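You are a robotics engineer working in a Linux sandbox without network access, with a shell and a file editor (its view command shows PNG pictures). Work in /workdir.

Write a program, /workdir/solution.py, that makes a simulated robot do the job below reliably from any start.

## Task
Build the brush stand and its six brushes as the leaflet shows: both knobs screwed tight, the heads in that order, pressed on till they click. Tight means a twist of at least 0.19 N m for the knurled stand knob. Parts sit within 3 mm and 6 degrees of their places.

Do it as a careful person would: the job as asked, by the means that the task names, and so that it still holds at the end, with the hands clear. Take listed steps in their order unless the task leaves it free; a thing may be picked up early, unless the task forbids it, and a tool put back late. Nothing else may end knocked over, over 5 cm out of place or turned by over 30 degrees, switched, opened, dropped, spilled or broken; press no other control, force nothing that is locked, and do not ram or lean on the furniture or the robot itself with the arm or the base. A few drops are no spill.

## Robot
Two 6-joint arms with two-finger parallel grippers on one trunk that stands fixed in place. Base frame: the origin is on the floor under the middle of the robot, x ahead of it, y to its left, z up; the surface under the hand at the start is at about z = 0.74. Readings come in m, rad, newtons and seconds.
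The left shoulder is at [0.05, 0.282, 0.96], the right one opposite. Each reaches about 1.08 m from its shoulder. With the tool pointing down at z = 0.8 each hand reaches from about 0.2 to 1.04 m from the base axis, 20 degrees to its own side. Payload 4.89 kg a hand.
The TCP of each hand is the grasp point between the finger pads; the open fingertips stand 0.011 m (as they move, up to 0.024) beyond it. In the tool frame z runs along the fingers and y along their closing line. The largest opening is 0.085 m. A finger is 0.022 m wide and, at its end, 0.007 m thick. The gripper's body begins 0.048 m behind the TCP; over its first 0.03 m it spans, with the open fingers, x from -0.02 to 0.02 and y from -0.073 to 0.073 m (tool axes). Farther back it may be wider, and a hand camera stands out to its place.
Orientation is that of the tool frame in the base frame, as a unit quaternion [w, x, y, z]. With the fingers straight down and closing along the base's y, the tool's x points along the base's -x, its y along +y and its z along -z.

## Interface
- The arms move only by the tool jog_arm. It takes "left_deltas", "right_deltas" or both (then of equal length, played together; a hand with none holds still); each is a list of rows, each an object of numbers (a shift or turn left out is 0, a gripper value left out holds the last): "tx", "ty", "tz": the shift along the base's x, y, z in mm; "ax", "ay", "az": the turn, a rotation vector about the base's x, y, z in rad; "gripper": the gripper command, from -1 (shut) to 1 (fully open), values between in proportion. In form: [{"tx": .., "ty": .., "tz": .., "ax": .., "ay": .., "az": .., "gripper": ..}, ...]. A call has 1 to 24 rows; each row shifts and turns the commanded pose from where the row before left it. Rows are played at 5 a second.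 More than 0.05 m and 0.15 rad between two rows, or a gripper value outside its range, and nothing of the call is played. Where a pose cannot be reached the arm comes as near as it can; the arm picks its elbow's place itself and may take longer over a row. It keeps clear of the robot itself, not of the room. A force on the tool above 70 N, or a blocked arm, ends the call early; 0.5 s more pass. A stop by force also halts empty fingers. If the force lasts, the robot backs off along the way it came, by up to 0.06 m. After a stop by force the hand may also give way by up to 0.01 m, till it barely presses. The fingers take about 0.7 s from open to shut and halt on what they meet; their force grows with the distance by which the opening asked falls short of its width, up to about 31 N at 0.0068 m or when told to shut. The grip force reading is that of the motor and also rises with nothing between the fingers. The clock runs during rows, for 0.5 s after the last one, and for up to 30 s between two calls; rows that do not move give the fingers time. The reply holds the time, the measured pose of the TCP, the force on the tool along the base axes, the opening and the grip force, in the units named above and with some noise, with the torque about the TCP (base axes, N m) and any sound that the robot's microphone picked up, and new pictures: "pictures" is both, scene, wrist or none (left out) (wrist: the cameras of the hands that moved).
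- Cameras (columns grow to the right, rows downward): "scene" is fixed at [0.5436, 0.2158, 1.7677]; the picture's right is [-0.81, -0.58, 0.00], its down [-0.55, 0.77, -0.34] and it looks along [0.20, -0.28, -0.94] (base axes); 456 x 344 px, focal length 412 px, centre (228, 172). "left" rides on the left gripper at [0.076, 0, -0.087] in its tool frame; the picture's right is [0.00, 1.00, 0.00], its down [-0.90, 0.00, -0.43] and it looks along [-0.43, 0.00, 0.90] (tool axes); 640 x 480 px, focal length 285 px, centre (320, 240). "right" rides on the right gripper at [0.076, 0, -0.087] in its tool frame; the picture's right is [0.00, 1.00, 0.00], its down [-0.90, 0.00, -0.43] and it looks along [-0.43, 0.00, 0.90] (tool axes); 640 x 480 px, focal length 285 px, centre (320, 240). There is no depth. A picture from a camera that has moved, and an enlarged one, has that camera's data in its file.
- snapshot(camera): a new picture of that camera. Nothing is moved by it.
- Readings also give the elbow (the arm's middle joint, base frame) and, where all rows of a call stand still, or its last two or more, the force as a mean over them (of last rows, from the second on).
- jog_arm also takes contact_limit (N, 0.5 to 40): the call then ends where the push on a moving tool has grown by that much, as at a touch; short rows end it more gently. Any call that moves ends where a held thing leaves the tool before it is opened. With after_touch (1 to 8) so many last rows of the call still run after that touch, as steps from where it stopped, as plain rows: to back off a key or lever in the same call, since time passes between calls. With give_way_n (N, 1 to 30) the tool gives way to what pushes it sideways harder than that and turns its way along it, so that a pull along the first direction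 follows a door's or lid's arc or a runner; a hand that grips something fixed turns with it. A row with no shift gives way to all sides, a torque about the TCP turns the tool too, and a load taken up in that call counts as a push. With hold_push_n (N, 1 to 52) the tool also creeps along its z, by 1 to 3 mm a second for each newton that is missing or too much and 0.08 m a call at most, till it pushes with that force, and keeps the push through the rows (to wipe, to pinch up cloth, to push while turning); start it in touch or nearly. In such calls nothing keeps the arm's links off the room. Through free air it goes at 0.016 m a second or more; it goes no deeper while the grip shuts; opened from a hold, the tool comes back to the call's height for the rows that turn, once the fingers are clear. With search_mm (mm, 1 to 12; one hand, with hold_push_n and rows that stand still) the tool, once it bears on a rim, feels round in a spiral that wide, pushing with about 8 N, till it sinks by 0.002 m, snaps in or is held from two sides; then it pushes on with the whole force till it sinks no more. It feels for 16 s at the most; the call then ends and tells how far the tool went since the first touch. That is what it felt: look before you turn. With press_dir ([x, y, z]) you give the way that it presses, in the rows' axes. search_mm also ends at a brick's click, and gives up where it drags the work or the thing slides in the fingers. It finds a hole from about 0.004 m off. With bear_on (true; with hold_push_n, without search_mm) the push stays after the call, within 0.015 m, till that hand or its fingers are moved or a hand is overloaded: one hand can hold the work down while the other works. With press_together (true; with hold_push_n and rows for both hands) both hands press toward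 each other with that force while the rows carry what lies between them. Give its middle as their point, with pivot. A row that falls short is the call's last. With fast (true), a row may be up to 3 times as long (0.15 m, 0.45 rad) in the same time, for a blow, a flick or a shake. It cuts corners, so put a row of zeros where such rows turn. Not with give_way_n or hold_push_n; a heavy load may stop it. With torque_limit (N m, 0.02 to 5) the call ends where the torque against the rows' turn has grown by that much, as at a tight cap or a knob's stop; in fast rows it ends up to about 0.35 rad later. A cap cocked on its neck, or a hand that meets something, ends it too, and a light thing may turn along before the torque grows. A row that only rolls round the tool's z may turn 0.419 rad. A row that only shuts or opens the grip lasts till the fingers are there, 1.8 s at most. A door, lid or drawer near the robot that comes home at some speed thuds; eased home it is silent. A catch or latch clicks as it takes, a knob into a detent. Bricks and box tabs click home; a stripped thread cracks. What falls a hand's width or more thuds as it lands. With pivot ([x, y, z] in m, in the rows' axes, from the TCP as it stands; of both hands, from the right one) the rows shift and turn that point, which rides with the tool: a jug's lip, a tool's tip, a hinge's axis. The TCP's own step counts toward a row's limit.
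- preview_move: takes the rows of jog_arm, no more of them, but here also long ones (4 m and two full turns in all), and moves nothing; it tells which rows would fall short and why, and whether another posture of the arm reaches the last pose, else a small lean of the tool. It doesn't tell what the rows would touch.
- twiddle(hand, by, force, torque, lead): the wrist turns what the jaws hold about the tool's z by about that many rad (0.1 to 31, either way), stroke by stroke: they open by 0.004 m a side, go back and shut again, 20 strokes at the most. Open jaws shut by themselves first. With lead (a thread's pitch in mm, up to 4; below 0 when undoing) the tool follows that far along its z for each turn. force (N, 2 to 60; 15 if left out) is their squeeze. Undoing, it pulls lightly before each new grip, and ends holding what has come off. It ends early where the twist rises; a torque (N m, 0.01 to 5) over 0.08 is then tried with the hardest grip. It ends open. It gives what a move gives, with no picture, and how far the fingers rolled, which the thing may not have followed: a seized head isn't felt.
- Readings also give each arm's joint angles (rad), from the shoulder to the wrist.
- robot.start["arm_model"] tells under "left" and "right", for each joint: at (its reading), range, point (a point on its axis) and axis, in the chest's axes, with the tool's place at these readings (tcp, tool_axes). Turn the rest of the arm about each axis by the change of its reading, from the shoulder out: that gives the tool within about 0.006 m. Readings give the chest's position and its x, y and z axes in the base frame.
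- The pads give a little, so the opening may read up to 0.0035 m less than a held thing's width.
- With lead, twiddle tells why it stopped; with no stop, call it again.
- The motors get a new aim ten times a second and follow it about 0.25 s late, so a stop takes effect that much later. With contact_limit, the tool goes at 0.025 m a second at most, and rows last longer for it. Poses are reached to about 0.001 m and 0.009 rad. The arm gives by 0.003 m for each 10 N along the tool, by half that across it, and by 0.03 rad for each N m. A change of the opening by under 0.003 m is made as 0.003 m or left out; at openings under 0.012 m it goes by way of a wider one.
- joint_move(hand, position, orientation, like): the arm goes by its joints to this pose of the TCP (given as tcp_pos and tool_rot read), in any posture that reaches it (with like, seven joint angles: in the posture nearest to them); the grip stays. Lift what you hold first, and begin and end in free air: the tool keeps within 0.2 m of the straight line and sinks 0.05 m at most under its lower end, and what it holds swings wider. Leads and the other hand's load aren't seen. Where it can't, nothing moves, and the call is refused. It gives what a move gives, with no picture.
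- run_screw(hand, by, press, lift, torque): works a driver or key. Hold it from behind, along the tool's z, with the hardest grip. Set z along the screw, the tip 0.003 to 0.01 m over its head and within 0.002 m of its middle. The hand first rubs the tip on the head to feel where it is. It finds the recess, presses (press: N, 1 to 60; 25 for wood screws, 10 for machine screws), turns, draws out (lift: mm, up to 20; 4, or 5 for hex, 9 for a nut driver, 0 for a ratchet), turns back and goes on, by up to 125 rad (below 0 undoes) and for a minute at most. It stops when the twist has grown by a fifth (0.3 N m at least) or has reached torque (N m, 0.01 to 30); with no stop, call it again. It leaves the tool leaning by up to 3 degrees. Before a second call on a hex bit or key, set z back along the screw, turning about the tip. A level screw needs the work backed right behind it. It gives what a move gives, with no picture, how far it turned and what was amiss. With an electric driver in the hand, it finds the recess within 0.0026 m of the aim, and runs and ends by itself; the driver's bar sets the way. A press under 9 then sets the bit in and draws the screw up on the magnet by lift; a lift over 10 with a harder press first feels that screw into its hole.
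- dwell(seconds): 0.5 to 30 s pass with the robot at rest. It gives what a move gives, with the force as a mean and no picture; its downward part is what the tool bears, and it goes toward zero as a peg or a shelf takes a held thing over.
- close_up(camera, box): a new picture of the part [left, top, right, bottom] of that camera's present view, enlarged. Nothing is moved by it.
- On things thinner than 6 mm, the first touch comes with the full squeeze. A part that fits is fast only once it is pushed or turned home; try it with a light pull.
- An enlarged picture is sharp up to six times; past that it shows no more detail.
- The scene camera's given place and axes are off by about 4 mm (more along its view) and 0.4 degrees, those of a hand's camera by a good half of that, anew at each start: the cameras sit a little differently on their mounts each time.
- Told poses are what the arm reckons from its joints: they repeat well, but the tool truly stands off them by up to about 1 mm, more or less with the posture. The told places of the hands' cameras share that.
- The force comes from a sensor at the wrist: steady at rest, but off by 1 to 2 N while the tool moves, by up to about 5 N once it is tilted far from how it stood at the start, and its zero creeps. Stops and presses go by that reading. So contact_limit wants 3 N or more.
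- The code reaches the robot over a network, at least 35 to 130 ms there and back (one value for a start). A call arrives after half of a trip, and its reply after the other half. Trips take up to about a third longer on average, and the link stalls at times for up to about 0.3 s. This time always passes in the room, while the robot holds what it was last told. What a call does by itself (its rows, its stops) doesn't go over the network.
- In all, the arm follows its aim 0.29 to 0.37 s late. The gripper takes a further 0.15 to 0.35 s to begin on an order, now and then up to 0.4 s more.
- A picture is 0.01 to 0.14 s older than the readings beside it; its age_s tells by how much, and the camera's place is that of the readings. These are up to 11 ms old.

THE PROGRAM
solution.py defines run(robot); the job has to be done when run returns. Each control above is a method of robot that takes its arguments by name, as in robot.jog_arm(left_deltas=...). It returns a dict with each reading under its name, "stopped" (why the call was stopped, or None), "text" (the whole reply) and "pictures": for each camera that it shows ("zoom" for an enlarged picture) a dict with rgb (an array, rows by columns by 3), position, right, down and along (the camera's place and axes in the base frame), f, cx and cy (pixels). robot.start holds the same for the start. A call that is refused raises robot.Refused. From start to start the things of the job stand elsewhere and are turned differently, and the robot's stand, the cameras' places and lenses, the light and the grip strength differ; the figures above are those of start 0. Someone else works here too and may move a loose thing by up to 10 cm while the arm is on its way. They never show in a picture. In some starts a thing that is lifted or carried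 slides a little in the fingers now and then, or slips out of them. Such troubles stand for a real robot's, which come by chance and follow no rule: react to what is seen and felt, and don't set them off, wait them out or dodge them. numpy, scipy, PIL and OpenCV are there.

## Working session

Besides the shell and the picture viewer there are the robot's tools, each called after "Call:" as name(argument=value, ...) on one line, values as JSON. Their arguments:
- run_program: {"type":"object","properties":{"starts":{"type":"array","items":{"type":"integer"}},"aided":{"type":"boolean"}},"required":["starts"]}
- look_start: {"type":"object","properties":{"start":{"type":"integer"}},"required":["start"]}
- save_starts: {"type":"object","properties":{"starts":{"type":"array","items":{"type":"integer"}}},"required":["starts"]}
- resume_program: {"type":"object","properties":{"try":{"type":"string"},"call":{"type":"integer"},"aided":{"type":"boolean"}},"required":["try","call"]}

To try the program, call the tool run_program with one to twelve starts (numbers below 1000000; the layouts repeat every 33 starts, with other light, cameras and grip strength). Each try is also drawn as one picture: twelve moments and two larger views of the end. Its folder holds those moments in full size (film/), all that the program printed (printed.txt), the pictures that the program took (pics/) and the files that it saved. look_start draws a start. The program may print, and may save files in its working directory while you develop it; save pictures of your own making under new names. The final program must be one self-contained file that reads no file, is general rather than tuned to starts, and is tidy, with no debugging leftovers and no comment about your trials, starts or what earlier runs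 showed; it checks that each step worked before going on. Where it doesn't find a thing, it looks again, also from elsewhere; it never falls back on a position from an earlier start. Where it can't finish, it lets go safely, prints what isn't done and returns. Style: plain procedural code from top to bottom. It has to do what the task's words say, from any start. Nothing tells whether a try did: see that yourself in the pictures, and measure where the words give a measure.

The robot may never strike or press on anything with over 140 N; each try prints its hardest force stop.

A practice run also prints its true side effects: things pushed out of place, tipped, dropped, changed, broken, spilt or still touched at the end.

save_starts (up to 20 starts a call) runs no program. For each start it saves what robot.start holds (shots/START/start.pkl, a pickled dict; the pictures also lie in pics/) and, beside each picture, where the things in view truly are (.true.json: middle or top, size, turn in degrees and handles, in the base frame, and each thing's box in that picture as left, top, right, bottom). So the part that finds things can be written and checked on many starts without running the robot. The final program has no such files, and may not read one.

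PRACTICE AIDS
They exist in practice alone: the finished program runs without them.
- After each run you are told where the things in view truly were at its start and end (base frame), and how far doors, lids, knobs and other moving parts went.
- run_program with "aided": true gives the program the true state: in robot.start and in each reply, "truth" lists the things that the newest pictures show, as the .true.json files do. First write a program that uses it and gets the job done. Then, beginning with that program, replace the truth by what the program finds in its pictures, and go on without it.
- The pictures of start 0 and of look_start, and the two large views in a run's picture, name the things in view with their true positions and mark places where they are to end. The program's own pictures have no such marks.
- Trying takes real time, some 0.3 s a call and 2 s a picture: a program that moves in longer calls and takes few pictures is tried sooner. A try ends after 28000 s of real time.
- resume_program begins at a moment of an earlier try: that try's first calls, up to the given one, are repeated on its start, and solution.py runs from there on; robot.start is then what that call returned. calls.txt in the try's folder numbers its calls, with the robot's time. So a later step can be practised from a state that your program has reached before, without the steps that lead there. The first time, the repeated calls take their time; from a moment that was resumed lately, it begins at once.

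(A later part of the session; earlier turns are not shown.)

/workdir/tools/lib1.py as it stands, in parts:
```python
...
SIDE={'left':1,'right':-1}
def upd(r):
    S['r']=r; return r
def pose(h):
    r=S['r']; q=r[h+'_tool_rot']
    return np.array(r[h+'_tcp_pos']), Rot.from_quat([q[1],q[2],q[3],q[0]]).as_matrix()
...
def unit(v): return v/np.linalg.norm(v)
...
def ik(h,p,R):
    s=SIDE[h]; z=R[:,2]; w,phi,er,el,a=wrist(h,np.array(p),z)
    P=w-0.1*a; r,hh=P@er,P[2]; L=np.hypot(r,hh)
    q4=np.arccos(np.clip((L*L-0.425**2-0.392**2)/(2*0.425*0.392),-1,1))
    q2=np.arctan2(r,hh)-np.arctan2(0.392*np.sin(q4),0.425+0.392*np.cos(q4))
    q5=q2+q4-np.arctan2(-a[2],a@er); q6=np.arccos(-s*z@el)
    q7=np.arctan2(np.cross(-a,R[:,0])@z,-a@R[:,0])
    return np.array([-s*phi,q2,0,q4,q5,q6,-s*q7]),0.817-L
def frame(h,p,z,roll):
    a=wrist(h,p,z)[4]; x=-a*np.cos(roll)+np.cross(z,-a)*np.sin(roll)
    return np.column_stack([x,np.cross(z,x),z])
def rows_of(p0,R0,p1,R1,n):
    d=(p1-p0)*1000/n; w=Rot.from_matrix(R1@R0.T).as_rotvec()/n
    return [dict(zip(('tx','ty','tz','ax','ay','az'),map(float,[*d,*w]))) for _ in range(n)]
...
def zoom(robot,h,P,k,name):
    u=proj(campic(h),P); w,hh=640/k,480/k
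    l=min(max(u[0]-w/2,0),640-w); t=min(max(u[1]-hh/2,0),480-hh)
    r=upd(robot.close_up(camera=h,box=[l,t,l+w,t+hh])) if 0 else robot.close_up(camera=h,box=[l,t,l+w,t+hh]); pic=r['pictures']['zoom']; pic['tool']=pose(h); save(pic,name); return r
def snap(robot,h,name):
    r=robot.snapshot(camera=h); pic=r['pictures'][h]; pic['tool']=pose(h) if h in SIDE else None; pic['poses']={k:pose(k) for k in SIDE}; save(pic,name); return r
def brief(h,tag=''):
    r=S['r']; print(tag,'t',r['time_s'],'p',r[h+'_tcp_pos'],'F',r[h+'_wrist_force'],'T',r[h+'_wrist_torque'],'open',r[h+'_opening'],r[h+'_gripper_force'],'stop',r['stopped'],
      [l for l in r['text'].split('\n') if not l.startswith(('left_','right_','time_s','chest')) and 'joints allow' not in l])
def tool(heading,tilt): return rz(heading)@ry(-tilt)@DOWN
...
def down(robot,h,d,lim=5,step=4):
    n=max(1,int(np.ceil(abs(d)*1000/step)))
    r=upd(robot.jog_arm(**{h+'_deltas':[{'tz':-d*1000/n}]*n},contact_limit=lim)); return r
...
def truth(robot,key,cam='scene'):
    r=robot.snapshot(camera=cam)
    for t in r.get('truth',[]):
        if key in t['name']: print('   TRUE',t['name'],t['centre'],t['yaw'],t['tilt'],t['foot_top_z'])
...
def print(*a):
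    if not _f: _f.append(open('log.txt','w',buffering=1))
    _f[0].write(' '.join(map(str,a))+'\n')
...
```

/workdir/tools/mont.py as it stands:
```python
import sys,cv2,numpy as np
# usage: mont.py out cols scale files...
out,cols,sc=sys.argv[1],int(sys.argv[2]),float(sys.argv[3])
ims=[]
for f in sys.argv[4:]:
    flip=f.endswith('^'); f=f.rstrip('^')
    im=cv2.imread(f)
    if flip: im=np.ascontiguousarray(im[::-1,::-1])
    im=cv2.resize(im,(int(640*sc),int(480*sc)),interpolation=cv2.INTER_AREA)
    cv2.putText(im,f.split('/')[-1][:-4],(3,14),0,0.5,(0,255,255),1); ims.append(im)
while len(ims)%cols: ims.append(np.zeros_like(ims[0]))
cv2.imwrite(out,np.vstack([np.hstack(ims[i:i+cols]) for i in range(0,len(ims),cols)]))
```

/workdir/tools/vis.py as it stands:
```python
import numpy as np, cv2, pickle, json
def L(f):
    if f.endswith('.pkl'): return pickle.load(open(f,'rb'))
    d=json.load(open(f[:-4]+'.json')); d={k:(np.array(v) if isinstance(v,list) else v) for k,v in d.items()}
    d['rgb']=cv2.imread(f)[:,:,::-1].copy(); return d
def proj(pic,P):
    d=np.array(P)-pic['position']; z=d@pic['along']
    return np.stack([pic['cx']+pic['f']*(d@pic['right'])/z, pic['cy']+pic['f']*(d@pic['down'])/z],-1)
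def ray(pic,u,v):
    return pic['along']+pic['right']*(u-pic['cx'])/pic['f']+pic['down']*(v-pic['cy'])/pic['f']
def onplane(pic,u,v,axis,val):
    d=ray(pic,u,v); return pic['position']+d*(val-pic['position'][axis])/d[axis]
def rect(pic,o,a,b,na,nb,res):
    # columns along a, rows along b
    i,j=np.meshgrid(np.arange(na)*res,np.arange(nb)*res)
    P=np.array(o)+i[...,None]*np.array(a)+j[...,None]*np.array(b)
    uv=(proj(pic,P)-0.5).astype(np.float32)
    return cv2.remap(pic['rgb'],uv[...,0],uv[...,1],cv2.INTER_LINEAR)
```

```bash
cd /workdir; R=$(ls -d runs/* | tail -1); echo $R; cut -c1-500 $R/log.txt | sed 's/: the force on the tool changed by as much.*//'
```

```text
runs/012_start0
[-0.1114 -0.3937  0.4122]
in t 14.9 p [0.8093, 0.1554, 0.8161] F [-0.3, -1.4, 0.4] T [0.16, -0.02, 0.19] open 0.016 30.4 stop stopped in row 8 (right hand)
push t 17.2 p [0.8092, 0.1555, 0.8159] F [-1.3, -2.7, 10.7] T [0.1, -0.01, 0.19] open 0.016 31.4 stop None []
[-0.2    -0.8256  0.2   ]
in t 36.0 p [0.8094, -0.1549, 0.8261] F [-0.7, -0.7, -0.8] T [0.16, -0.08, 0.16] open 0.016 31.0 stop stopped in row 5 (right hand)
push t 38.3 p [0.8093, -0.155, 0.817] F [0.4, -0.1, 9.9] T [0.18, -0.09, 0.18] open 0.016 30.5 stop None []
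[ 0.1284 -0.295   0.0466]
[array([ -0.2101, 154.7025,   5.8136]), array([   0.4669, -155.2925,    4.2796])]
in t 61.4 p [0.8156, -0.0095, 0.844] F [-1.1, -0.7, 0.7] T [0.04, -0.14, -0.1] open 0.0358 30.5 stop None []
[array([ -0.3946, 154.6658, -17.5838]), array([  -0.2797, -155.3322,  -18.5563])]
push t 63.7 p [0.8159, -0.0096, 0.8439] F [-3.0, -0.3, 8.1] T [0.15, -0.11, -0.15] open 0.0358 30.2 stop None []
[array([ -0.3038, 154.6295, -17.1683]), array([   0.2254, -155.3635,  -19.1139])]
   TRUE brush rail [0.816, 0.0, 0.827] -90.0 0 [0.823, 0.831]
   TRUE square stand post [0.816, 0.155, 0.804] -90.0 0 [0.768, 0.841]
   TRUE square stand post [0.816, -0.155, 0.804] -90.0 0 [0.768, 0.841]
knob t 75.3 p [0.7494, -0.308, 0.7893] F [-0.5, -0.2, 0.1] T [0.03, -0.08, 0.01] open 0.0 24.9 stop None []
[ 0.2627 -0.1633 -0.3006]
in t 82.9 p [0.8162, -0.1548, 0.8653] F [-0.3, 0.0, 1.1] T [-0.01, -0.03, 0.03] open 0.0 21.3 stop stopped in row 8 (right hand)
[-0.1373  0.1367 -7.0006]
push t 85.2 p [0.8165, -0.1548, 0.8653] F [-1.0, -0.1, 6.2] T [-0.05, 0.01, 0.01] open 0.0 21.2 stop None []
[ 0.1627  0.1367 -7.0006]
tw t 117.1 p [0.8161, -0.1542, 0.8626] F [-0.9, -0.2, -0.2] T [0.03, -0.14, 0.01] open 0.0131 0.1 stop it turns too hard, or the strokes slip, at about 0.09 N m ['fingers rolled: 2.601', 'strokes: 4', 'stopped: it turns too hard, or the strokes slip, at about 0.09 N m']
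[-0.2993  0.8214 -9.6999]
tw t 144.4 p [0.8161, -0.1542, 0.8626] F [-1.0, 0.0, -0.4] T [0.0, -0.16, 0.01] open 0.0131 0.0 stop it turns too hard, or the strokes slip, at about 0.10 N m ['fingers rolled: 3.037', 'strokes: 4', 'stopped: it turns too hard, or the strokes slip, at about 0.10 N m']
[-0.3837  0.9707 -9.6983]
tw t 175.6 p [0.816, -0.1539, 0.8626] F [-0.2, 0.1, 0.4] T [-0.01, -0.05, 0.0] open 0.0131 0.0 stop it turns too hard, or the strokes slip, at about 0.10 N m ['fingers rolled: 2.321', 'strokes: 4', 'stopped: it turns too hard, or the strokes slip, at about 0.10 N m']
[-0.5331  1.3354 -9.6971]
   TRUE knurled stand knob [0.809, -0.303, 0.767] 98.0 0 [0.758, 0.776]
   TRUE knurled stand knob [0.97, -0.335, 0.749] 121.0 0 [0.74, 0.758]
```

```bash
cd /workdir
cat >> tools/lib1.py <<'E'
def path(h,p,R,n=None):
    p0,R0=pose(h); p=np.array(p,float)
    r0=-SIDE[h]*ik(h,p0,R0)[0][6]; r1=-SIDE[h]*ik(h,p,R)[0][6]
    ang=np.arccos(np.clip(R0[:,2]@R[:,2],-1,1))
    m=max(1,int(np.ceil(max(np.linalg.norm(p-p0)/0.047,(ang+abs(r1-r0)+2*np.linalg.norm(p-p0))/0.14))))
    if n is None: return m
    rows=[]; pa,Ra=p0,R0
    for i in range(1,n+1):
        t=i/n; pb=p0+(p-p0)*t; Rb=frame(h,pb,unit(R0[:,2]*(1-t)+R[:,2]*t),r0+(r1-r0)*t)
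        rows+=rows_of(pa,Ra,pb,Rb,1); pa,Ra=pb,Rb
    return rows
def both(robot,goals):
    n=max(path(h,*g) for h,g in goals.items()); rows={h:path(h,*g,n) for h,g in goals.items()}
    for i in range(0,n,24):
        r=upd(robot.jog_arm(**{h+'_deltas':v[i:i+24] for h,v in rows.items()}))
    return r
E
cat tools/lib1.py > solution.py; cat >> solution.py <<'E'
def run(robot):
    upd(robot.start); T=robot.start['truth']; t0=time.time()
    y0=[t for t in T if 'rail' in t['name']][0]['centre'][1]
    out={}
    views={'A':lambda s:([0.70,0.28*s,1.0],tool(0,0)),
           'B':lambda s:([0.86,y0+0.28*s,1.0],tool(0,15)),
           'C':lambda s:([0.80,y0+0.19*s,0.98],tool(-70*s,10)),
           'D':lambda s:([0.80,y0+0.24*s,1.0],tool(70*s,0))}
    for k,f in views.items():
        both(robot,{h:f(s) for h,s in SIDE.items()}); brief('left',k); print(time.time()-t0)
        for h,s in SIDE.items():
            r=snap(robot,h,k+h[0]); out[k+h[0]]=r['truth']
            zoom(robot,h,[0.816,y0+0.07*s,0.778],2,k+h[0]+'z')
        if k in 'AC':
            for i,t in enumerate(r['truth']):
                c=t['centre']
                if ('head' in t['name'] or 'knob' in t['name']) and ((c[0]<0.8)==(k=='A')):
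                    zoom(robot,'left' if c[1]>y0*(k=='C') else 'right',c,5,f"p{k}{i}{t['name'][:4]}")
    pickle.dump(out,open('truth.pk','wb')); print(time.time()-t0)
E
```

```text
(no output)
```

Call:
run_program(starts=[1,5,7,13,22,30], aided=true)

```text
start 1: the program ran to its end; ended at 14 s after 27 calls; force stops 0; side effects: none; picture: runs/013_start1/film.png
truly, at the start (base frame, m): brush rail middle [0.921, 0.05, 0.772], turned -90.0 degrees; square stand post middle [0.886, -0.202, 0.794], turned -90.0 degrees; square stand post middle [0.886, -0.258, 0.794], turned -90.0 degrees; brush handle middle [0.766, 0.36, 0.81], turned -90.0 degrees; brush handle middle [0.766, 0.3, 0.81], turned -90.0 degrees; brush handle middle [0.826, 0.36, 0.81], turned -90.0 degrees; brush handle middle [0.826, 0.3, 0.81], turned -90.0 degrees; brush handle middle [0.886, 0.36, 0.81], turned -90.0 degrees; brush handle middle [0.886, 0.3, 0.81], turned -90.0 degrees; knurled stand knob middle [0.825, -0.293, 0.767], turned 134.0 degrees; knurled stand knob middle [0.605, -0.129, 0.753], turned -88.0 degrees; powder brush head middle [0.602, -0.016, 0.766], turned 153.0 degrees; blusher brush head middle [0.833, 0.437, 0.752], turned 109.0 degrees; buffing brush head middle [0.64, -0.196, 0.769], turned 64.0 degrees; highlighter brush head middle [0.688, 0.359, 0.769], turned 165.0 degrees; blending brush head middle [0.728, -0.264, 0.766], turned 37.0 degrees
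truly, at the end (base frame, m): brush rail middle [0.921, 0.05, 0.772], turned -90.0 degrees; square stand post middle [0.886, -0.202, 0.794], turned -90.0 degrees; square stand post middle [0.886, -0.258, 0.794], turned -90.0 degrees; brush handle middle [0.766, 0.36, 0.81], turned -90.0 degrees; brush handle middle [0.766, 0.3, 0.81], turned -90.0 degrees; brush handle middle [0.826, 0.36, 0.81], turned -90.0 degrees; brush handle middle [0.826, 0.3, 0.81], turned -90.0 degrees; brush handle middle [0.886, 0.36, 0.81], turned -90.0 degrees; brush handle middle [0.886, 0.3, 0.81], turned -90.0 degrees; knurled stand knob middle [0.825, -0.293, 0.767], turned 134.0 degrees; knurled stand knob middle [0.605, -0.129, 0.753], turned -88.0 degrees; powder brush head middle [0.602, -0.016, 0.766], turned 153.0 degrees; blusher brush head middle [0.833, 0.437, 0.752], turned 109.0 degrees; buffing brush head middle [0.64, -0.196, 0.769], turned 64.0 degrees; highlighter brush head middle [0.688, 0.359, 0.769], turned 165.0 degrees; blending brush head middle [0.728, -0.264, 0.766], turned 37.0 degrees

start 5: the program ran to its end; ended at 15 s after 27 calls; force stops 0; side effects: none; picture: runs/013_start5/film.png
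truly, at the start (base frame, m): brush rail middle [0.921, 0.1, 0.772], turned -90.0 degrees; square stand post middle [0.886, -0.152, 0.794], turned -90.0 degrees; square stand post middle [0.886, -0.208, 0.794], turned -90.0 degrees; brush handle middle [0.766, 0.41, 0.81], turned -90.0 degrees; brush handle middle [0.766, 0.35, 0.81], turned -90.0 degrees; brush handle middle [0.826, 0.41, 0.81], turned -90.0 degrees; brush handle middle [0.826, 0.35, 0.81], turned -90.0 degrees; brush handle middle [0.886, 0.41, 0.81], turned -90.0 degrees; brush handle middle [0.886, 0.35, 0.81], turned -90.0 degrees; knurled stand knob middle [0.699, -0.251, 0.767], turned 142.0 degrees; knurled stand knob middle [0.994, -0.195, 0.749], turned -121.0 degrees; powder brush head middle [0.594, 0.161, 0.76], turned 149.0 degrees; blusher brush head middle [0.706, 0.135, 0.77], turned -176.0 degrees; buffing brush head middle [0.699, 0.086, 0.769], turned 60.0 degrees; highlighter brush head middle [0.644, -0.161, 0.769], turned 163.0 degrees; blending brush head middle [0.732, -0.069, 0.766], turned -14.0 degrees
truly, at the end (base frame, m): brush rail middle [0.921, 0.1, 0.772], turned -90.0 degrees; square stand post middle [0.886, -0.152, 0.794], turned -90.0 degrees; square stand post middle [0.886, -0.208, 0.794], turned -90.0 degrees; brush handle middle [0.766, 0.41, 0.81], turned -90.0 degrees; brush handle middle [0.766, 0.35, 0.81], turned -90.0 degrees; brush handle middle [0.826, 0.41, 0.81], turned -90.0 degrees; brush handle middle [0.826, 0.35, 0.81], turned -90.0 degrees; brush handle middle [0.886, 0.41, 0.81], turned -90.0 degrees; brush handle middle [0.886, 0.35, 0.81], turned -90.0 degrees; knurled stand knob middle [0.699, -0.251, 0.767], turned 142.0 degrees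; knurled stand knob middle [0.994, -0.195, 0.749], turned -121.0 degrees; powder brush head middle [0.594, 0.161, 0.76], turned 149.0 degrees; blusher brush head middle [0.706, 0.135, 0.77], turned -176.0 degrees; buffing brush head middle [0.699, 0.086, 0.769], turned 60.0 degrees; highlighter brush head middle [0.644, -0.161, 0.769], turned 163.0 degrees; blending brush head middle [0.732, -0.069, 0.766], turned -14.0 degrees

start 7: the program ran to its end; ended at 16 s after 27 calls; force stops 0; side effects: none; picture: runs/013_start7/film.png
truly, at the start (base frame, m): brush rail middle [0.921, 0.05, 0.772], turned -90.0 degrees; square stand post middle [0.886, -0.202, 0.794], turned -90.0 degrees; square stand post middle [0.886, -0.258, 0.794], turned -90.0 degrees; brush handle middle [0.766, 0.36, 0.81], turned -90.0 degrees; brush handle middle [0.766, 0.3, 0.81], turned -90.0 degrees; brush handle middle [0.826, 0.36, 0.81], turned -90.0 degrees; brush handle middle [0.826, 0.3, 0.81], turned -90.0 degrees; brush handle middle [0.886, 0.36, 0.81], turned -90.0 degrees; brush handle middle [0.886, 0.3, 0.81], turned -90.0 degrees; knurled stand knob middle [0.964, -0.332, 0.753], turned -142.0 degrees; knurled stand knob middle [0.663, -0.24, 0.767], turned 75.0 degrees; powder brush head middle [0.643, 0.154, 0.772], turned -160.0 degrees; blusher brush head middle [0.745, 0.045, 0.77], turned -66.0 degrees; buffing brush head middle [0.848, -0.212, 0.77], turned 60.0 degrees; highlighter brush head middle [0.671, 0.344, 0.769], turned 25.0 degrees; blending brush head middle [0.676, 0.069, 0.766], turned 17.0 degrees
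truly, at the end (base frame, m): brush rail middle [0.921, 0.05, 0.772], turned -90.0 degrees; square stand post middle [0.886, -0.202, 0.794], turned -90.0 degrees; square stand post middle [0.886, -0.258, 0.794], turned -90.0 degrees; brush handle middle [0.766, 0.36, 0.81], turned -90.0 degrees; brush handle middle [0.766, 0.3, 0.81], turned -90.0 degrees; brush handle middle [0.826, 0.36, 0.81], turned -90.0 degrees; brush handle middle [0.826, 0.3, 0.81], turned -90.0 degrees; brush handle middle [0.886, 0.36, 0.81], turned -90.0 degrees; brush handle middle [0.886, 0.3, 0.81], turned -90.0 degrees; knurled stand knob middle [0.964, -0.332, 0.753], turned -142.0 degrees; knurled stand knob middle [0.663, -0.24, 0.767], turned 75.0 degrees; powder brush head middle [0.643, 0.154, 0.772], turned -160.0 degrees; blusher brush head middle [0.745, 0.045, 0.77], turned -66.0 degrees; buffing brush head middle [0.848, -0.212, 0.77], turned 60.0 degrees; highlighter brush head middle [0.671, 0.344, 0.769], turned 25.0 degrees; blending brush head middle [0.676, 0.069, 0.766], turned 17.0 degrees

start 13: the program ran to its end; ended at 15 s after 27 calls; force stops 0; side effects: none; picture: runs/013_start13/film.png
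truly, at the start (base frame, m): brush rail middle [0.921, 0.0, 0.772], turned -90.0 degrees; square stand post middle [0.886, -0.252, 0.794], turned -90.0 degrees; square stand post middle [0.886, -0.308, 0.794], turned -90.0 degrees; brush handle middle [0.766, 0.31, 0.81], turned -90.0 degrees; brush handle middle [0.766, 0.25, 0.81], turned -90.0 degrees; brush handle middle [0.826, 0.31, 0.81], turned -90.0 degrees; brush handle middle [0.826, 0.25, 0.81], turned -90.0 degrees; brush handle middle [0.886, 0.31, 0.81], turned -90.0 degrees; brush handle middle [0.886, 0.25, 0.81], turned -90.0 degrees; knurled stand knob middle [0.828, -0.289, 0.767], turned 16.0 degrees; knurled stand knob middle [0.86, -0.384, 0.753], turned 179.0 degrees; powder brush head middle [0.732, -0.057, 0.772], turned 23.0 degrees; blusher brush head middle [0.745, 0.001, 0.77], turned -94.0 degrees; buffing brush head middle [0.683, -0.128, 0.769], turned 44.0 degrees; highlighter brush head middle [0.675, 0.299, 0.769], turned 163.0 degrees; blending brush head middle [0.604, 0.103, 0.748], turned -169.0 degrees
truly, at the end (base frame, m): brush rail middle [0.921, 0.0, 0.772], turned -90.0 degrees; square stand post middle [0.886, -0.252, 0.794], turned -90.0 degrees; square stand post middle [0.886, -0.308, 0.794], turned -90.0 degrees; brush handle middle [0.766, 0.31, 0.81], turned -90.0 degrees; brush handle middle [0.766, 0.25, 0.81], turned -90.0 degrees; brush handle middle [0.826, 0.31, 0.81], turned -90.0 degrees; brush handle middle [0.826, 0.25, 0.81], turned -90.0 degrees; brush handle middle [0.886, 0.31, 0.81], turned -90.0 degrees; brush handle middle [0.886, 0.25, 0.81], turned -90.0 degrees; knurled stand knob middle [0.828, -0.289, 0.767], turned 16.0 degrees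; knurled stand knob middle [0.86, -0.384, 0.753], turned 179.0 degrees; powder brush head middle [0.732, -0.057, 0.772], turned 23.0 degrees; blusher brush head middle [0.745, 0.001, 0.77], turned -94.0 degrees; buffing brush head middle [0.683, -0.128, 0.769], turned 44.0 degrees; highlighter brush head middle [0.675, 0.299, 0.769], turned 163.0 degrees; blending brush head middle [0.604, 0.103, 0.748], turned -169.0 degrees

start 22: the program ran to its end; ended at 13 s after 27 calls; force stops 0; side effects: none; picture: runs/013_start22/film.png
truly, at the start (base frame, m): brush rail middle [0.921, -0.1, 0.772], turned -90.0 degrees; square stand post middle [0.886, -0.352, 0.794], turned -90.0 degrees; square stand post middle [0.886, -0.408, 0.794], turned -90.0 degrees; brush handle middle [0.766, 0.21, 0.81], turned -90.0 degrees; brush handle middle [0.766, 0.15, 0.81], turned -90.0 degrees; brush handle middle [0.826, 0.21, 0.81], turned -90.0 degrees; brush handle middle [0.826, 0.15, 0.81], turned -90.0 degrees; brush handle middle [0.886, 0.21, 0.81], turned -90.0 degrees; brush handle middle [0.886, 0.15, 0.81], turned -90.0 degrees; knurled stand knob middle [0.817, -0.322, 0.767], turned -179.0 degrees; knurled stand knob middle [0.631, -0.187, 0.767], turned 178.0 degrees; powder brush head middle [0.631, -0.022, 0.773], turned -77.0 degrees; blusher brush head middle [0.809, 0.279, 0.761], turned 118.0 degrees; buffing brush head middle [0.664, -0.234, 0.769], turned -42.0 degrees; highlighter brush head middle [0.595, 0.023, 0.751], turned -175.0 degrees; blending brush head middle [0.604, 0.096, 0.748], turned 166.0 degrees
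truly, at the end (base frame, m): brush rail middle [0.921, -0.1, 0.772], turned -90.0 degrees; square stand post middle [0.886, -0.352, 0.794], turned -90.0 degrees; square stand post middle [0.886, -0.408, 0.794], turned -90.0 degrees; brush handle middle [0.766, 0.21, 0.81], turned -90.0 degrees; brush handle middle [0.766, 0.15, 0.81], turned -90.0 degrees; brush handle middle [0.826, 0.21, 0.81], turned -90.0 degrees; brush handle middle [0.826, 0.15, 0.81], turned -90.0 degrees; brush handle middle [0.886, 0.21, 0.81], turned -90.0 degrees; brush handle middle [0.886, 0.15, 0.81], turned -90.0 degrees; knurled stand knob middle [0.817, -0.322, 0.767], turned -179.0 degrees; knurled stand knob middle [0.631, -0.187, 0.767], turned 178.0 degrees; powder brush head middle [0.631, -0.022, 0.773], turned -77.0 degrees; blusher brush head middle [0.809, 0.279, 0.761], turned 118.0 degrees; buffing brush head middle [0.664, -0.234, 0.769], turned -42.0 degrees; highlighter brush head middle [0.595, 0.023, 0.751], turned -175.0 degrees; blending brush head middle [0.604, 0.096, 0.748], turned 166.0 degrees

start 30: the program ran to its end; ended at 14 s after 27 calls; force stops 0; side effects: none; picture: runs/013_start30/film.png
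truly, at the start (base frame, m): brush rail middle [0.921, -0.1, 0.772], turned -90.0 degrees; square stand post middle [0.886, -0.352, 0.794], turned -90.0 degrees; square stand post middle [0.886, -0.408, 0.794], turned -90.0 degrees; brush handle middle [0.766, 0.21, 0.81], turned -90.0 degrees; brush handle middle [0.766, 0.15, 0.81], turned -90.0 degrees; brush handle middle [0.826, 0.21, 0.81], turned -90.0 degrees; brush handle middle [0.826, 0.15, 0.81], turned -90.0 degrees; brush handle middle [0.886, 0.21, 0.81], turned -90.0 degrees; brush handle middle [0.886, 0.15, 0.81], turned -90.0 degrees; knurled stand knob middle [0.69, -0.243, 0.767], turned -71.0 degrees; knurled stand knob middle [0.874, -0.456, 0.767], turned 35.0 degrees; powder brush head middle [0.722, 0.121, 0.773], turned 118.0 degrees; blusher brush head middle [0.919, 0.288, 0.762], turned 57.0 degrees; buffing brush head middle [0.7, -0.445, 0.769], turned -97.0 degrees; highlighter brush head middle [0.632, -0.18, 0.768], turned 98.0 degrees; blending brush head middle [0.718, -0.176, 0.766], turned -1.0 degrees
truly, at the end (base frame, m): brush rail middle [0.921, -0.1, 0.772], turned -90.0 degrees; square stand post middle [0.886, -0.352, 0.794], turned -90.0 degrees; square stand post middle [0.886, -0.408, 0.794], turned -90.0 degrees; brush handle middle [0.766, 0.21, 0.81], turned -90.0 degrees; brush handle middle [0.766, 0.15, 0.81], turned -90.0 degrees; brush handle middle [0.826, 0.21, 0.81], turned -90.0 degrees; brush handle middle [0.826, 0.15, 0.81], turned -90.0 degrees; brush handle middle [0.886, 0.21, 0.81], turned -90.0 degrees; brush handle middle [0.886, 0.15, 0.81], turned -90.0 degrees; knurled stand knob middle [0.69, -0.243, 0.767], turned -71.0 degrees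; knurled stand knob middle [0.874, -0.456, 0.767], turned 35.0 degrees; powder brush head middle [0.722, 0.121, 0.773], turned 118.0 degrees; blusher brush head middle [0.919, 0.288, 0.762], turned 57.0 degrees; buffing brush head middle [0.7, -0.445, 0.769], turned -97.0 degrees; highlighter brush head middle [0.632, -0.18, 0.768], turned 98.0 degrees; blending brush head middle [0.718, -0.176, 0.766], turned -1.0 degrees
```

```bash
cd /workdir; for R in $(ls -d runs/* | tail -6); do echo $R $(tail -1 $R/log.txt) $(stat -c %y $R/Al.png | cut -c12-19) $(stat -c %y $R/truth.pk| cut -c12-19); done; cut -c1-300 $R/log.txt
```

```text
runs/013_start1 33.69417428970337 07:18:32 07:19:03
runs/013_start13 35.81902599334717 07:18:35 07:19:06
runs/013_start22 31.27049207687378 07:19:03 07:19:31
runs/013_start30 33.93907952308655 07:18:37 07:19:08
runs/013_start5 31.005124807357788 07:19:00 07:19:28
runs/013_start7 33.70530915260315 07:18:31 07:19:01
A t 1.7 p [0.6999, 0.2791, 0.9999] F [-0.4, -0.2, 0.6] T [0.04, -0.05, 0.01] open 0.0851 0.1 stop None []
1.8445067405700684
B t 5.2 p [0.8594, 0.331, 1.0006] F [-0.8, -0.1, 0.3] T [0.01, -0.12, 0.03] open 0.0851 0.1 stop None []
12.11374831199646
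C t 9.0 p [0.7997, 0.2392, 0.9799] F [0.1, 0.2, -0.2] T [-0.04, 0.01, -0.01] open 0.0851 0.1 stop None []
19.0938777923584
D t 14.8 p [0.7998, 0.2895, 1.0002] F [-0.2, -0.4, -0.3] T [0.06, -0.04, -0.01] open 0.0851 0.1 stop None []
29.042677879333496
33.70530915260315
```

```bash
cd /workdir
R=runs/013_start7; python3 tools/mont.py v/a.png 4 0.75 $R/Ar.png $R/Br.png $R/Cr.png $R/Dr.png $R/Al.png $R/Bl.png $R/Cl.png $R/Dl.png $R/Arz.png $R/Brz.png $R/Clz.png $R/Dlz.png; python3 tools/mont.py v/b.png 7 0.42 runs/013_start*/p[AC]*.png
```

```text
(no output)
```

View /workdir/v/a.png

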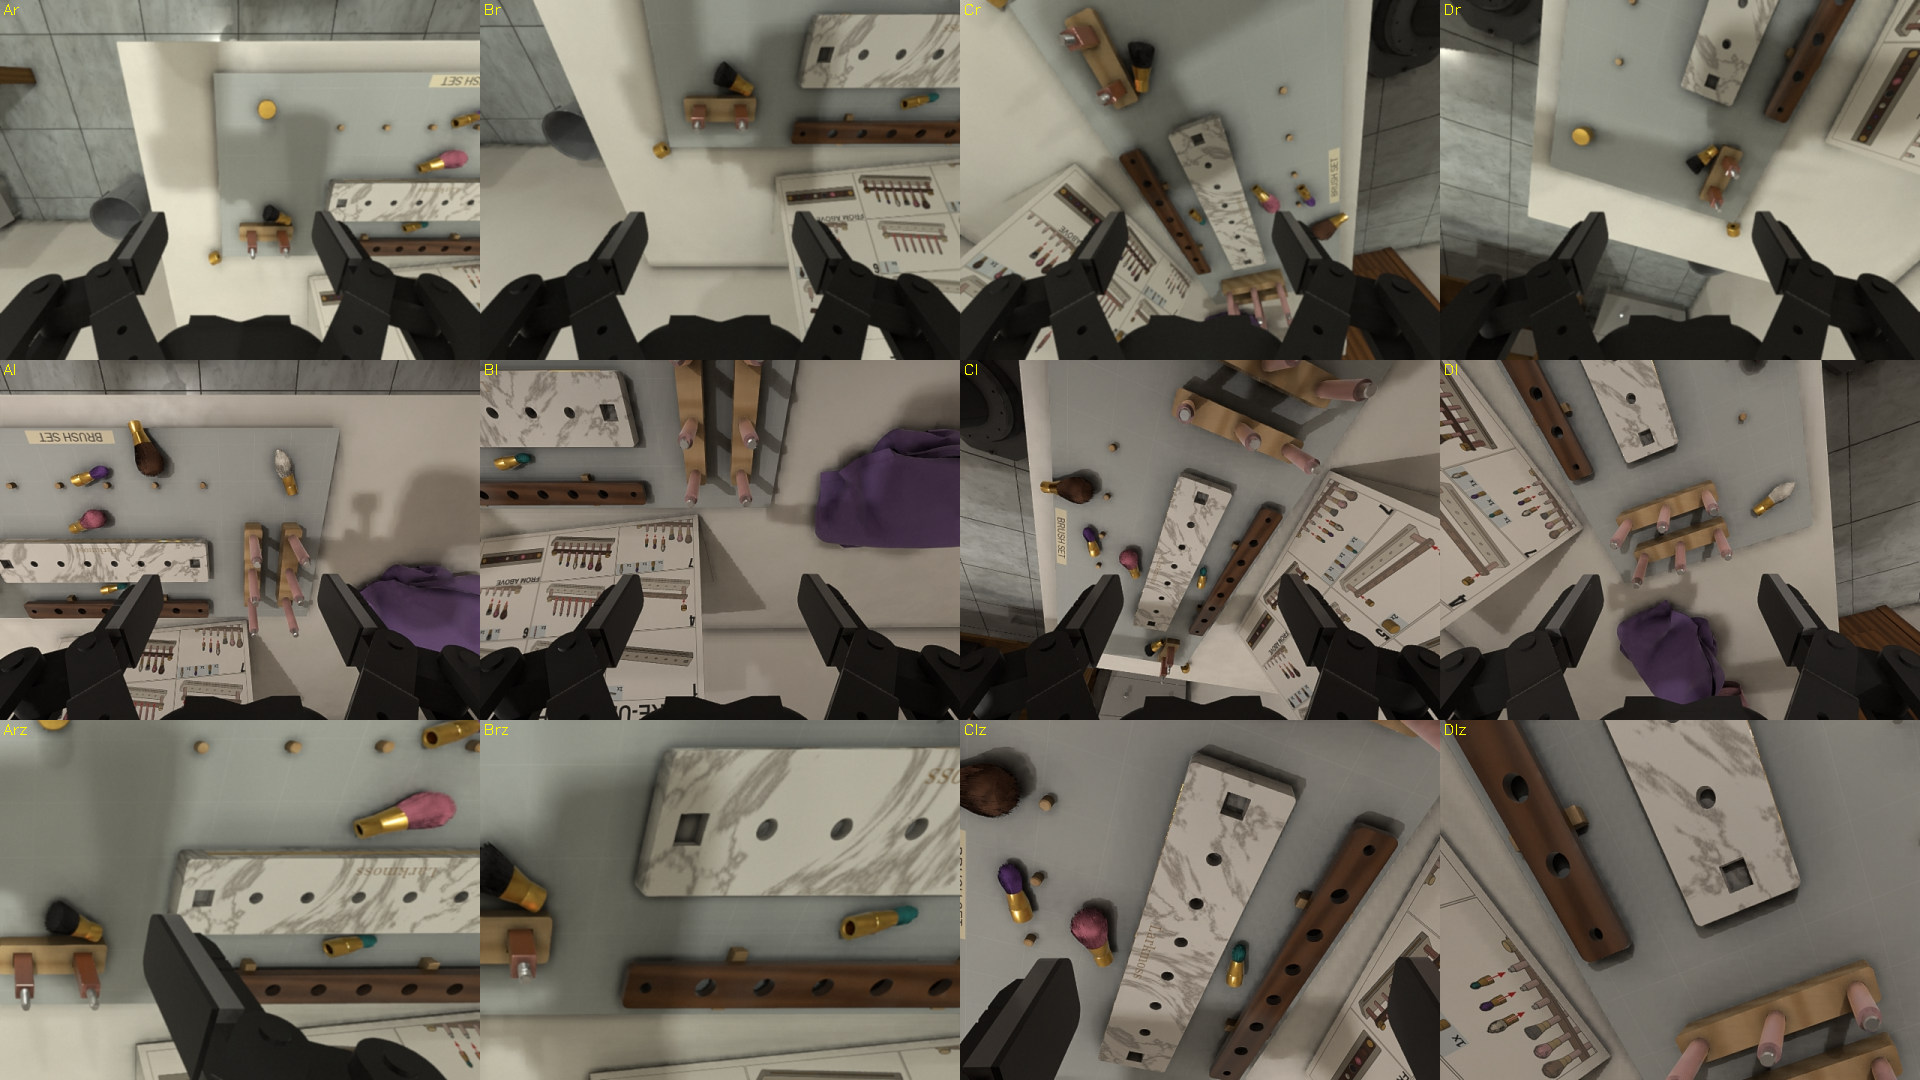

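View /workdir/v/b.png

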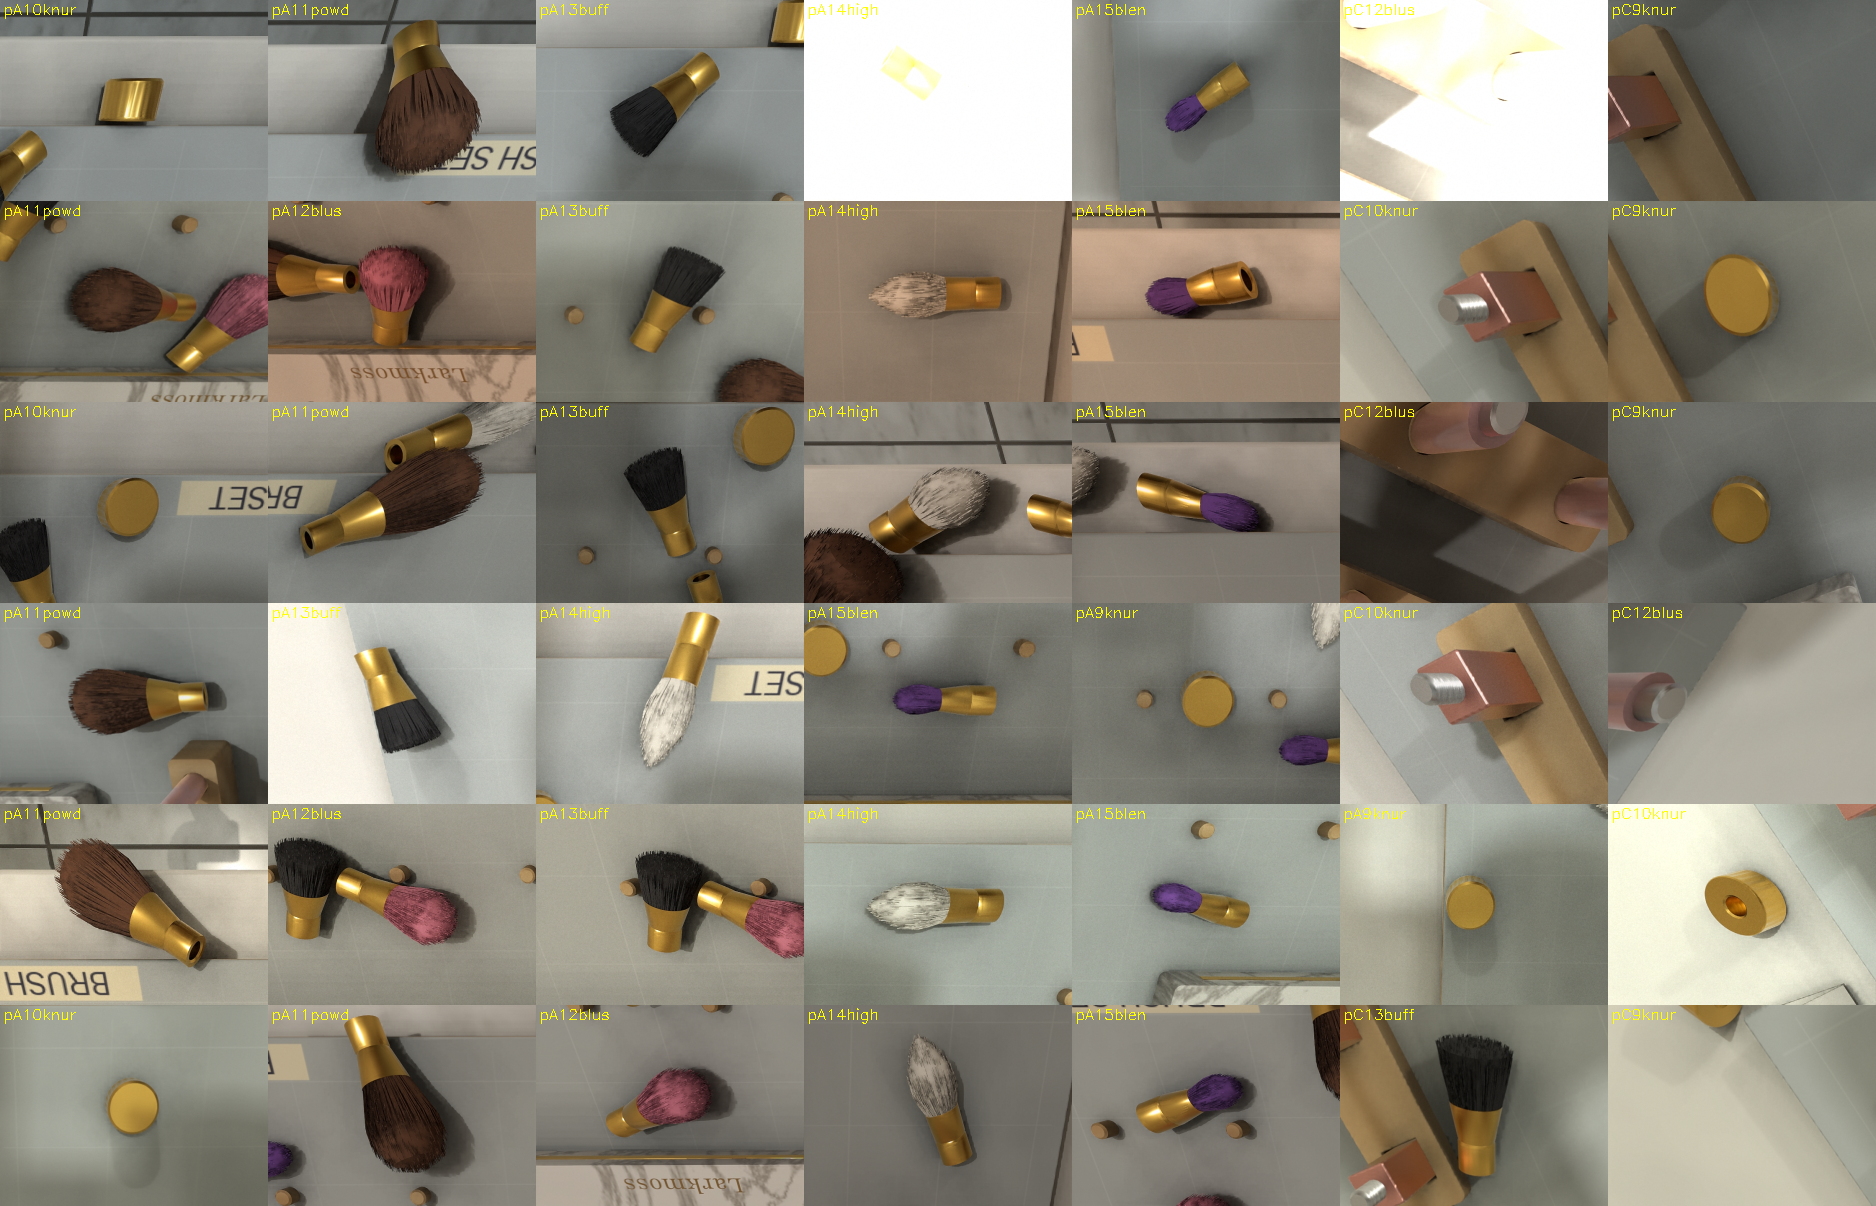

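```bash
cd /workdir; R=runs/013_start1; python3 tools/mont.py v/a.png 5 0.55 $R/pics/000_left.png $R/Al.png $R/Bl.png $R/Cl.png $R/Dl.png $R/pics/000_right.png $R/Alz.png $R/Blz.png $R/Clz.png $R/Dlz.png runs/013_start30/[A-D]r.png runs/013_start13/Al.png
python3 - <<'E'
import sys; sys.path.insert(0,'tools')
from vis import *
for s in range(33):
    o=f'{s:2d}'
    for c in ['left','right','scene']:
        p=L(f'shots/{s}/pics/000_{c}.png'); im=p['rgb']
        o+=f" | f{p['f']:.0f} med {np.median(im.reshape(-1,3),0).astype(int)} sat {(im.max(2)>=254).mean():.2f}"
    if s<12 or '0.00' not in o[-6:]: print(o)
E
```

```text
 0 | f285 med [101 102  97] sat 0.00 | f285 med [120 123 116] sat 0.00 | f412 med [143 144 133] sat 0.00
 1 | f285 med [255 255 255] sat 0.77 | f285 med [111 114 111] sat 0.00 | f367 med [119 123 118] sat 0.00
 2 | f285 med [135 134 122] sat 0.00 | f285 med [138 136 124] sat 0.00 | f375 med [145 149 146] sat 0.01
 3 | f285 med [128 134 131] sat 0.00 | f285 med [103 111 109] sat 0.00 | f473 med [141 148 145] sat 0.00
 4 | f285 med [103 105 102] sat 0.00 | f285 med [109 120 123] sat 0.00 | f386 med [115 112 104] sat 0.00
 5 | f285 med [129 119 104] sat 0.00 | f285 med [133 136 124] sat 0.00 | f398 med [134 137 126] sat 0.00
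 6 | f285 med [89 92 88] sat 0.00 | f285 med [97 95 87] sat 0.00 | f351 med [92 96 90] sat 0.00
 7 | f285 med [113 106  98] sat 0.00 | f285 med [121 121 109] sat 0.00 | f385 med [117 112  96] sat 0.00
 8 | f285 med [127 119  97] sat 0.00 | f285 med [123 120 106] sat 0.00 | f379 med [129 123 106] sat 0.00
 9 | f285 med [95 98 91] sat 0.00 | f285 med [101 105  98] sat 0.00 | f389 med [117 116 106] sat 0.00
10 | f285 med [126 124 115] sat 0.00 | f285 med [105 108 103] sat 0.00 | f456 med [115 121 117] sat 0.00
11 | f285 med [95 98 97] sat 0.00 | f285 med [106 105 105] sat 0.00 | f388 med [105 112 116] sat 0.00
```

View /workdir/v/a.png

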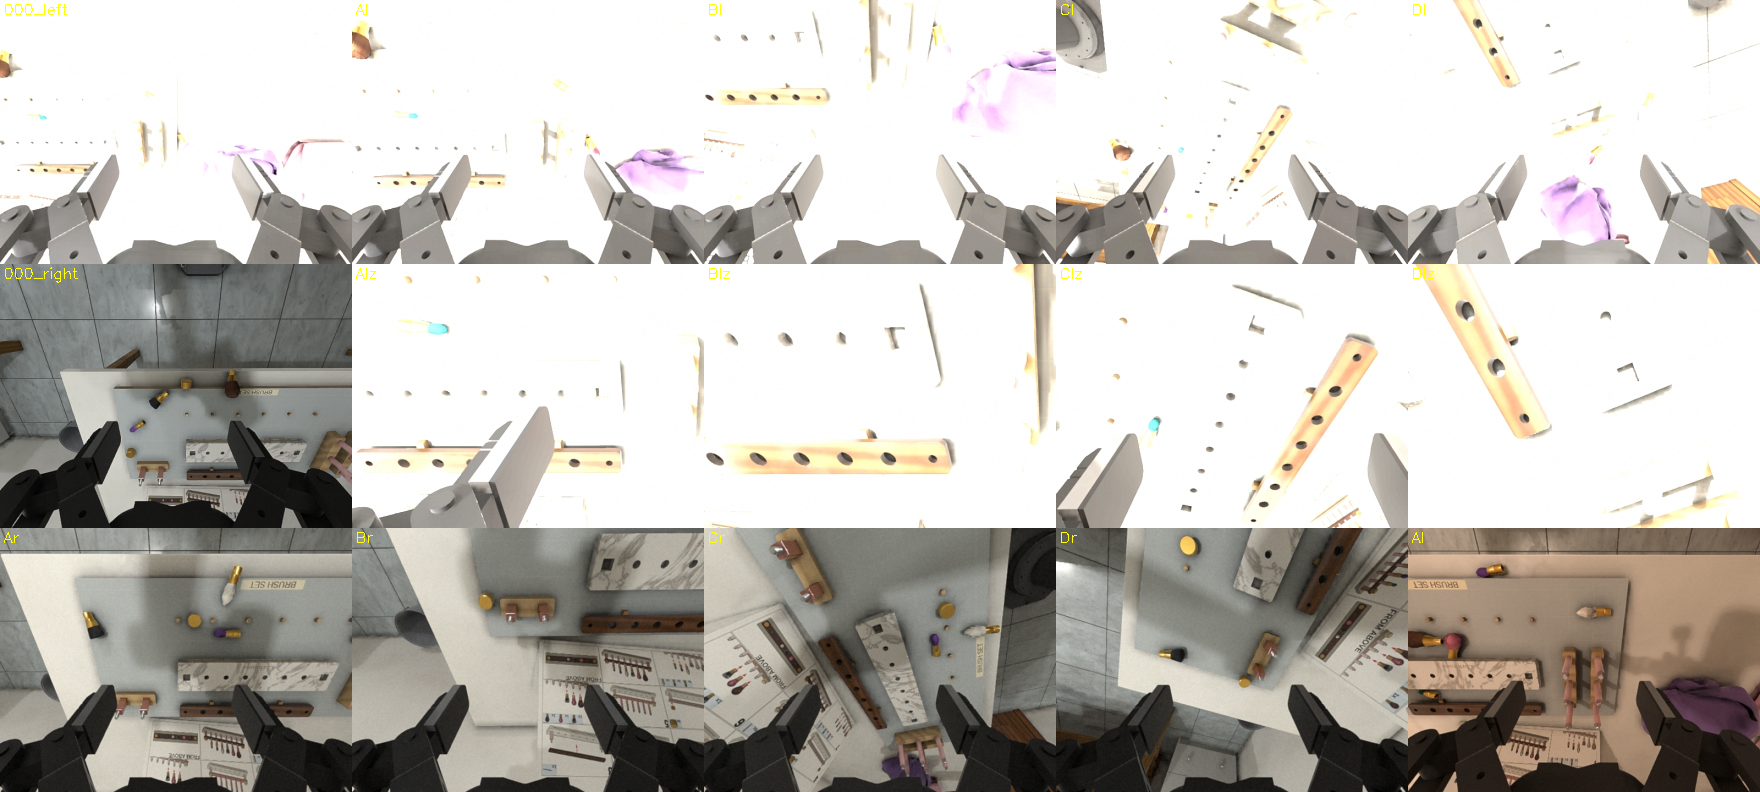

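Call:
save_starts(starts=[34,67,100,133,201,202,203,204,205,206,207,208,209,210,211,212,213,214,215,216])

```text
shots/34: start.pkl, pics/000_scene.true.json, pics/000_right.true.json, pics/000_left.true.json
shots/67: start.pkl, pics/000_scene.true.json, pics/000_right.true.json, pics/000_left.true.json
shots/100: start.pkl, pics/000_scene.true.json, pics/000_right.true.json, pics/000_left.true.json
shots/133: start.pkl, pics/000_scene.true.json, pics/000_right.true.json, pics/000_left.true.json
shots/201: start.pkl, pics/000_scene.true.json, pics/000_right.true.json, pics/000_left.true.json
shots/202: start.pkl, pics/000_scene.true.json, pics/000_right.true.json, pics/000_left.true.json
shots/203: start.pkl, pics/000_scene.true.json, pics/000_right.true.json, pics/000_left.true.json
shots/204: start.pkl, pics/000_scene.true.json, pics/000_right.true.json, pics/000_left.true.json
shots/205: start.pkl, pics/000_scene.true.json, pics/000_right.true.json, pics/000_left.true.json
shots/206: start.pkl, pics/000_scene.true.json, pics/000_right.true.json, pics/000_left.true.json
shots/207: start.pkl, pics/000_scene.true.json, pics/000_right.true.json, pics/000_left.true.json
shots/208: start.pkl, pics/000_scene.true.json, pics/000_right.true.json, pics/000_left.true.json
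shots/209: start.pkl, pics/000_scene.true.json, pics/000_right.true.json, pics/000_left.true.json
shots/210: start.pkl, pics/000_scene.true.json, pics/000_right.true.json, pics/000_left.true.json
shots/211: start.pkl, pics/000_scene.true.json, pics/000_right.true.json, pics/000_left.true.json
shots/212: start.pkl, pics/000_scene.true.json, pics/000_right.true.json, pics/000_left.true.json
shots/213: start.pkl, pics/000_scene.true.json, pics/000_right.true.json, pics/000_left.true.json
shots/214: start.pkl, pics/000_scene.true.json, pics/000_right.true.json, pics/000_left.true.json
shots/215: start.pkl, pics/000_scene.true.json, pics/000_right.true.json, pics/000_left.true.json
shots/216: start.pkl, pics/000_scene.true.json, pics/000_right.true.json, pics/000_left.true.json
```

```bash
cd /workdir; python3 - <<'E'
import sys,os; sys.path.insert(0,'tools')
from vis import *
rows=[]
for s in sorted(map(int,os.listdir('shots'))):
    for c in ['left','right','scene']:
        p=L(f'shots/{s}/pics/000_{c}.png'); im=p['rgb']; m=np.median(im[:280].reshape(-1,3),0)
        rows.append((s,c,m.astype(int),round((im.max(2)>=254).mean(),2),round(m[0]/m[2],2),round(m[1]/np.sqrt(m[0]*m[2]),2)))
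for r in rows:
    if r[3]>0.02 or r[2].mean()<80 or r[2].mean()>165 or r[4]>1.3 or r[4]<0.88: print(r)
print(len(rows), np.percentile([r[4] for r in rows],[0,5,50,95,100]),np.percentile([r[5] for r in rows],[0,5,50,95,100]))
print(cv2.imread('runs/002_start1/pics/000_left.png').mean())
E
```

```text
(1, 'left', array([255, 255, 255]), np.float64(0.77), np.float64(1.0), np.float64(1.0))
(4, 'right', array([115, 128, 132]), np.float64(0.0), np.float64(0.87), np.float64(1.04))
(8, 'left', array([138, 128, 102]), np.float64(0.0), np.float64(1.35), np.float64(1.08))
(13, 'left', array([131, 112,  92]), np.float64(0.0), np.float64(1.42), np.float64(1.02))
(18, 'right', array([156, 159, 153]), np.float64(0.03), np.float64(1.02), np.float64(1.03))
(24, 'left', array([158, 169, 170]), np.float64(0.0), np.float64(0.93), np.float64(1.03))
(30, 'scene', array([139, 119, 103]), np.float64(0.0), np.float64(1.35), np.float64(0.99))
(209, 'scene', array([125, 135, 144]), np.float64(0.0), np.float64(0.87), np.float64(1.01))
159 [0.87  0.93  1.05  1.221 1.42 ] [0.99 1.01 1.03 1.06 1.08]
223.29808051215278
```

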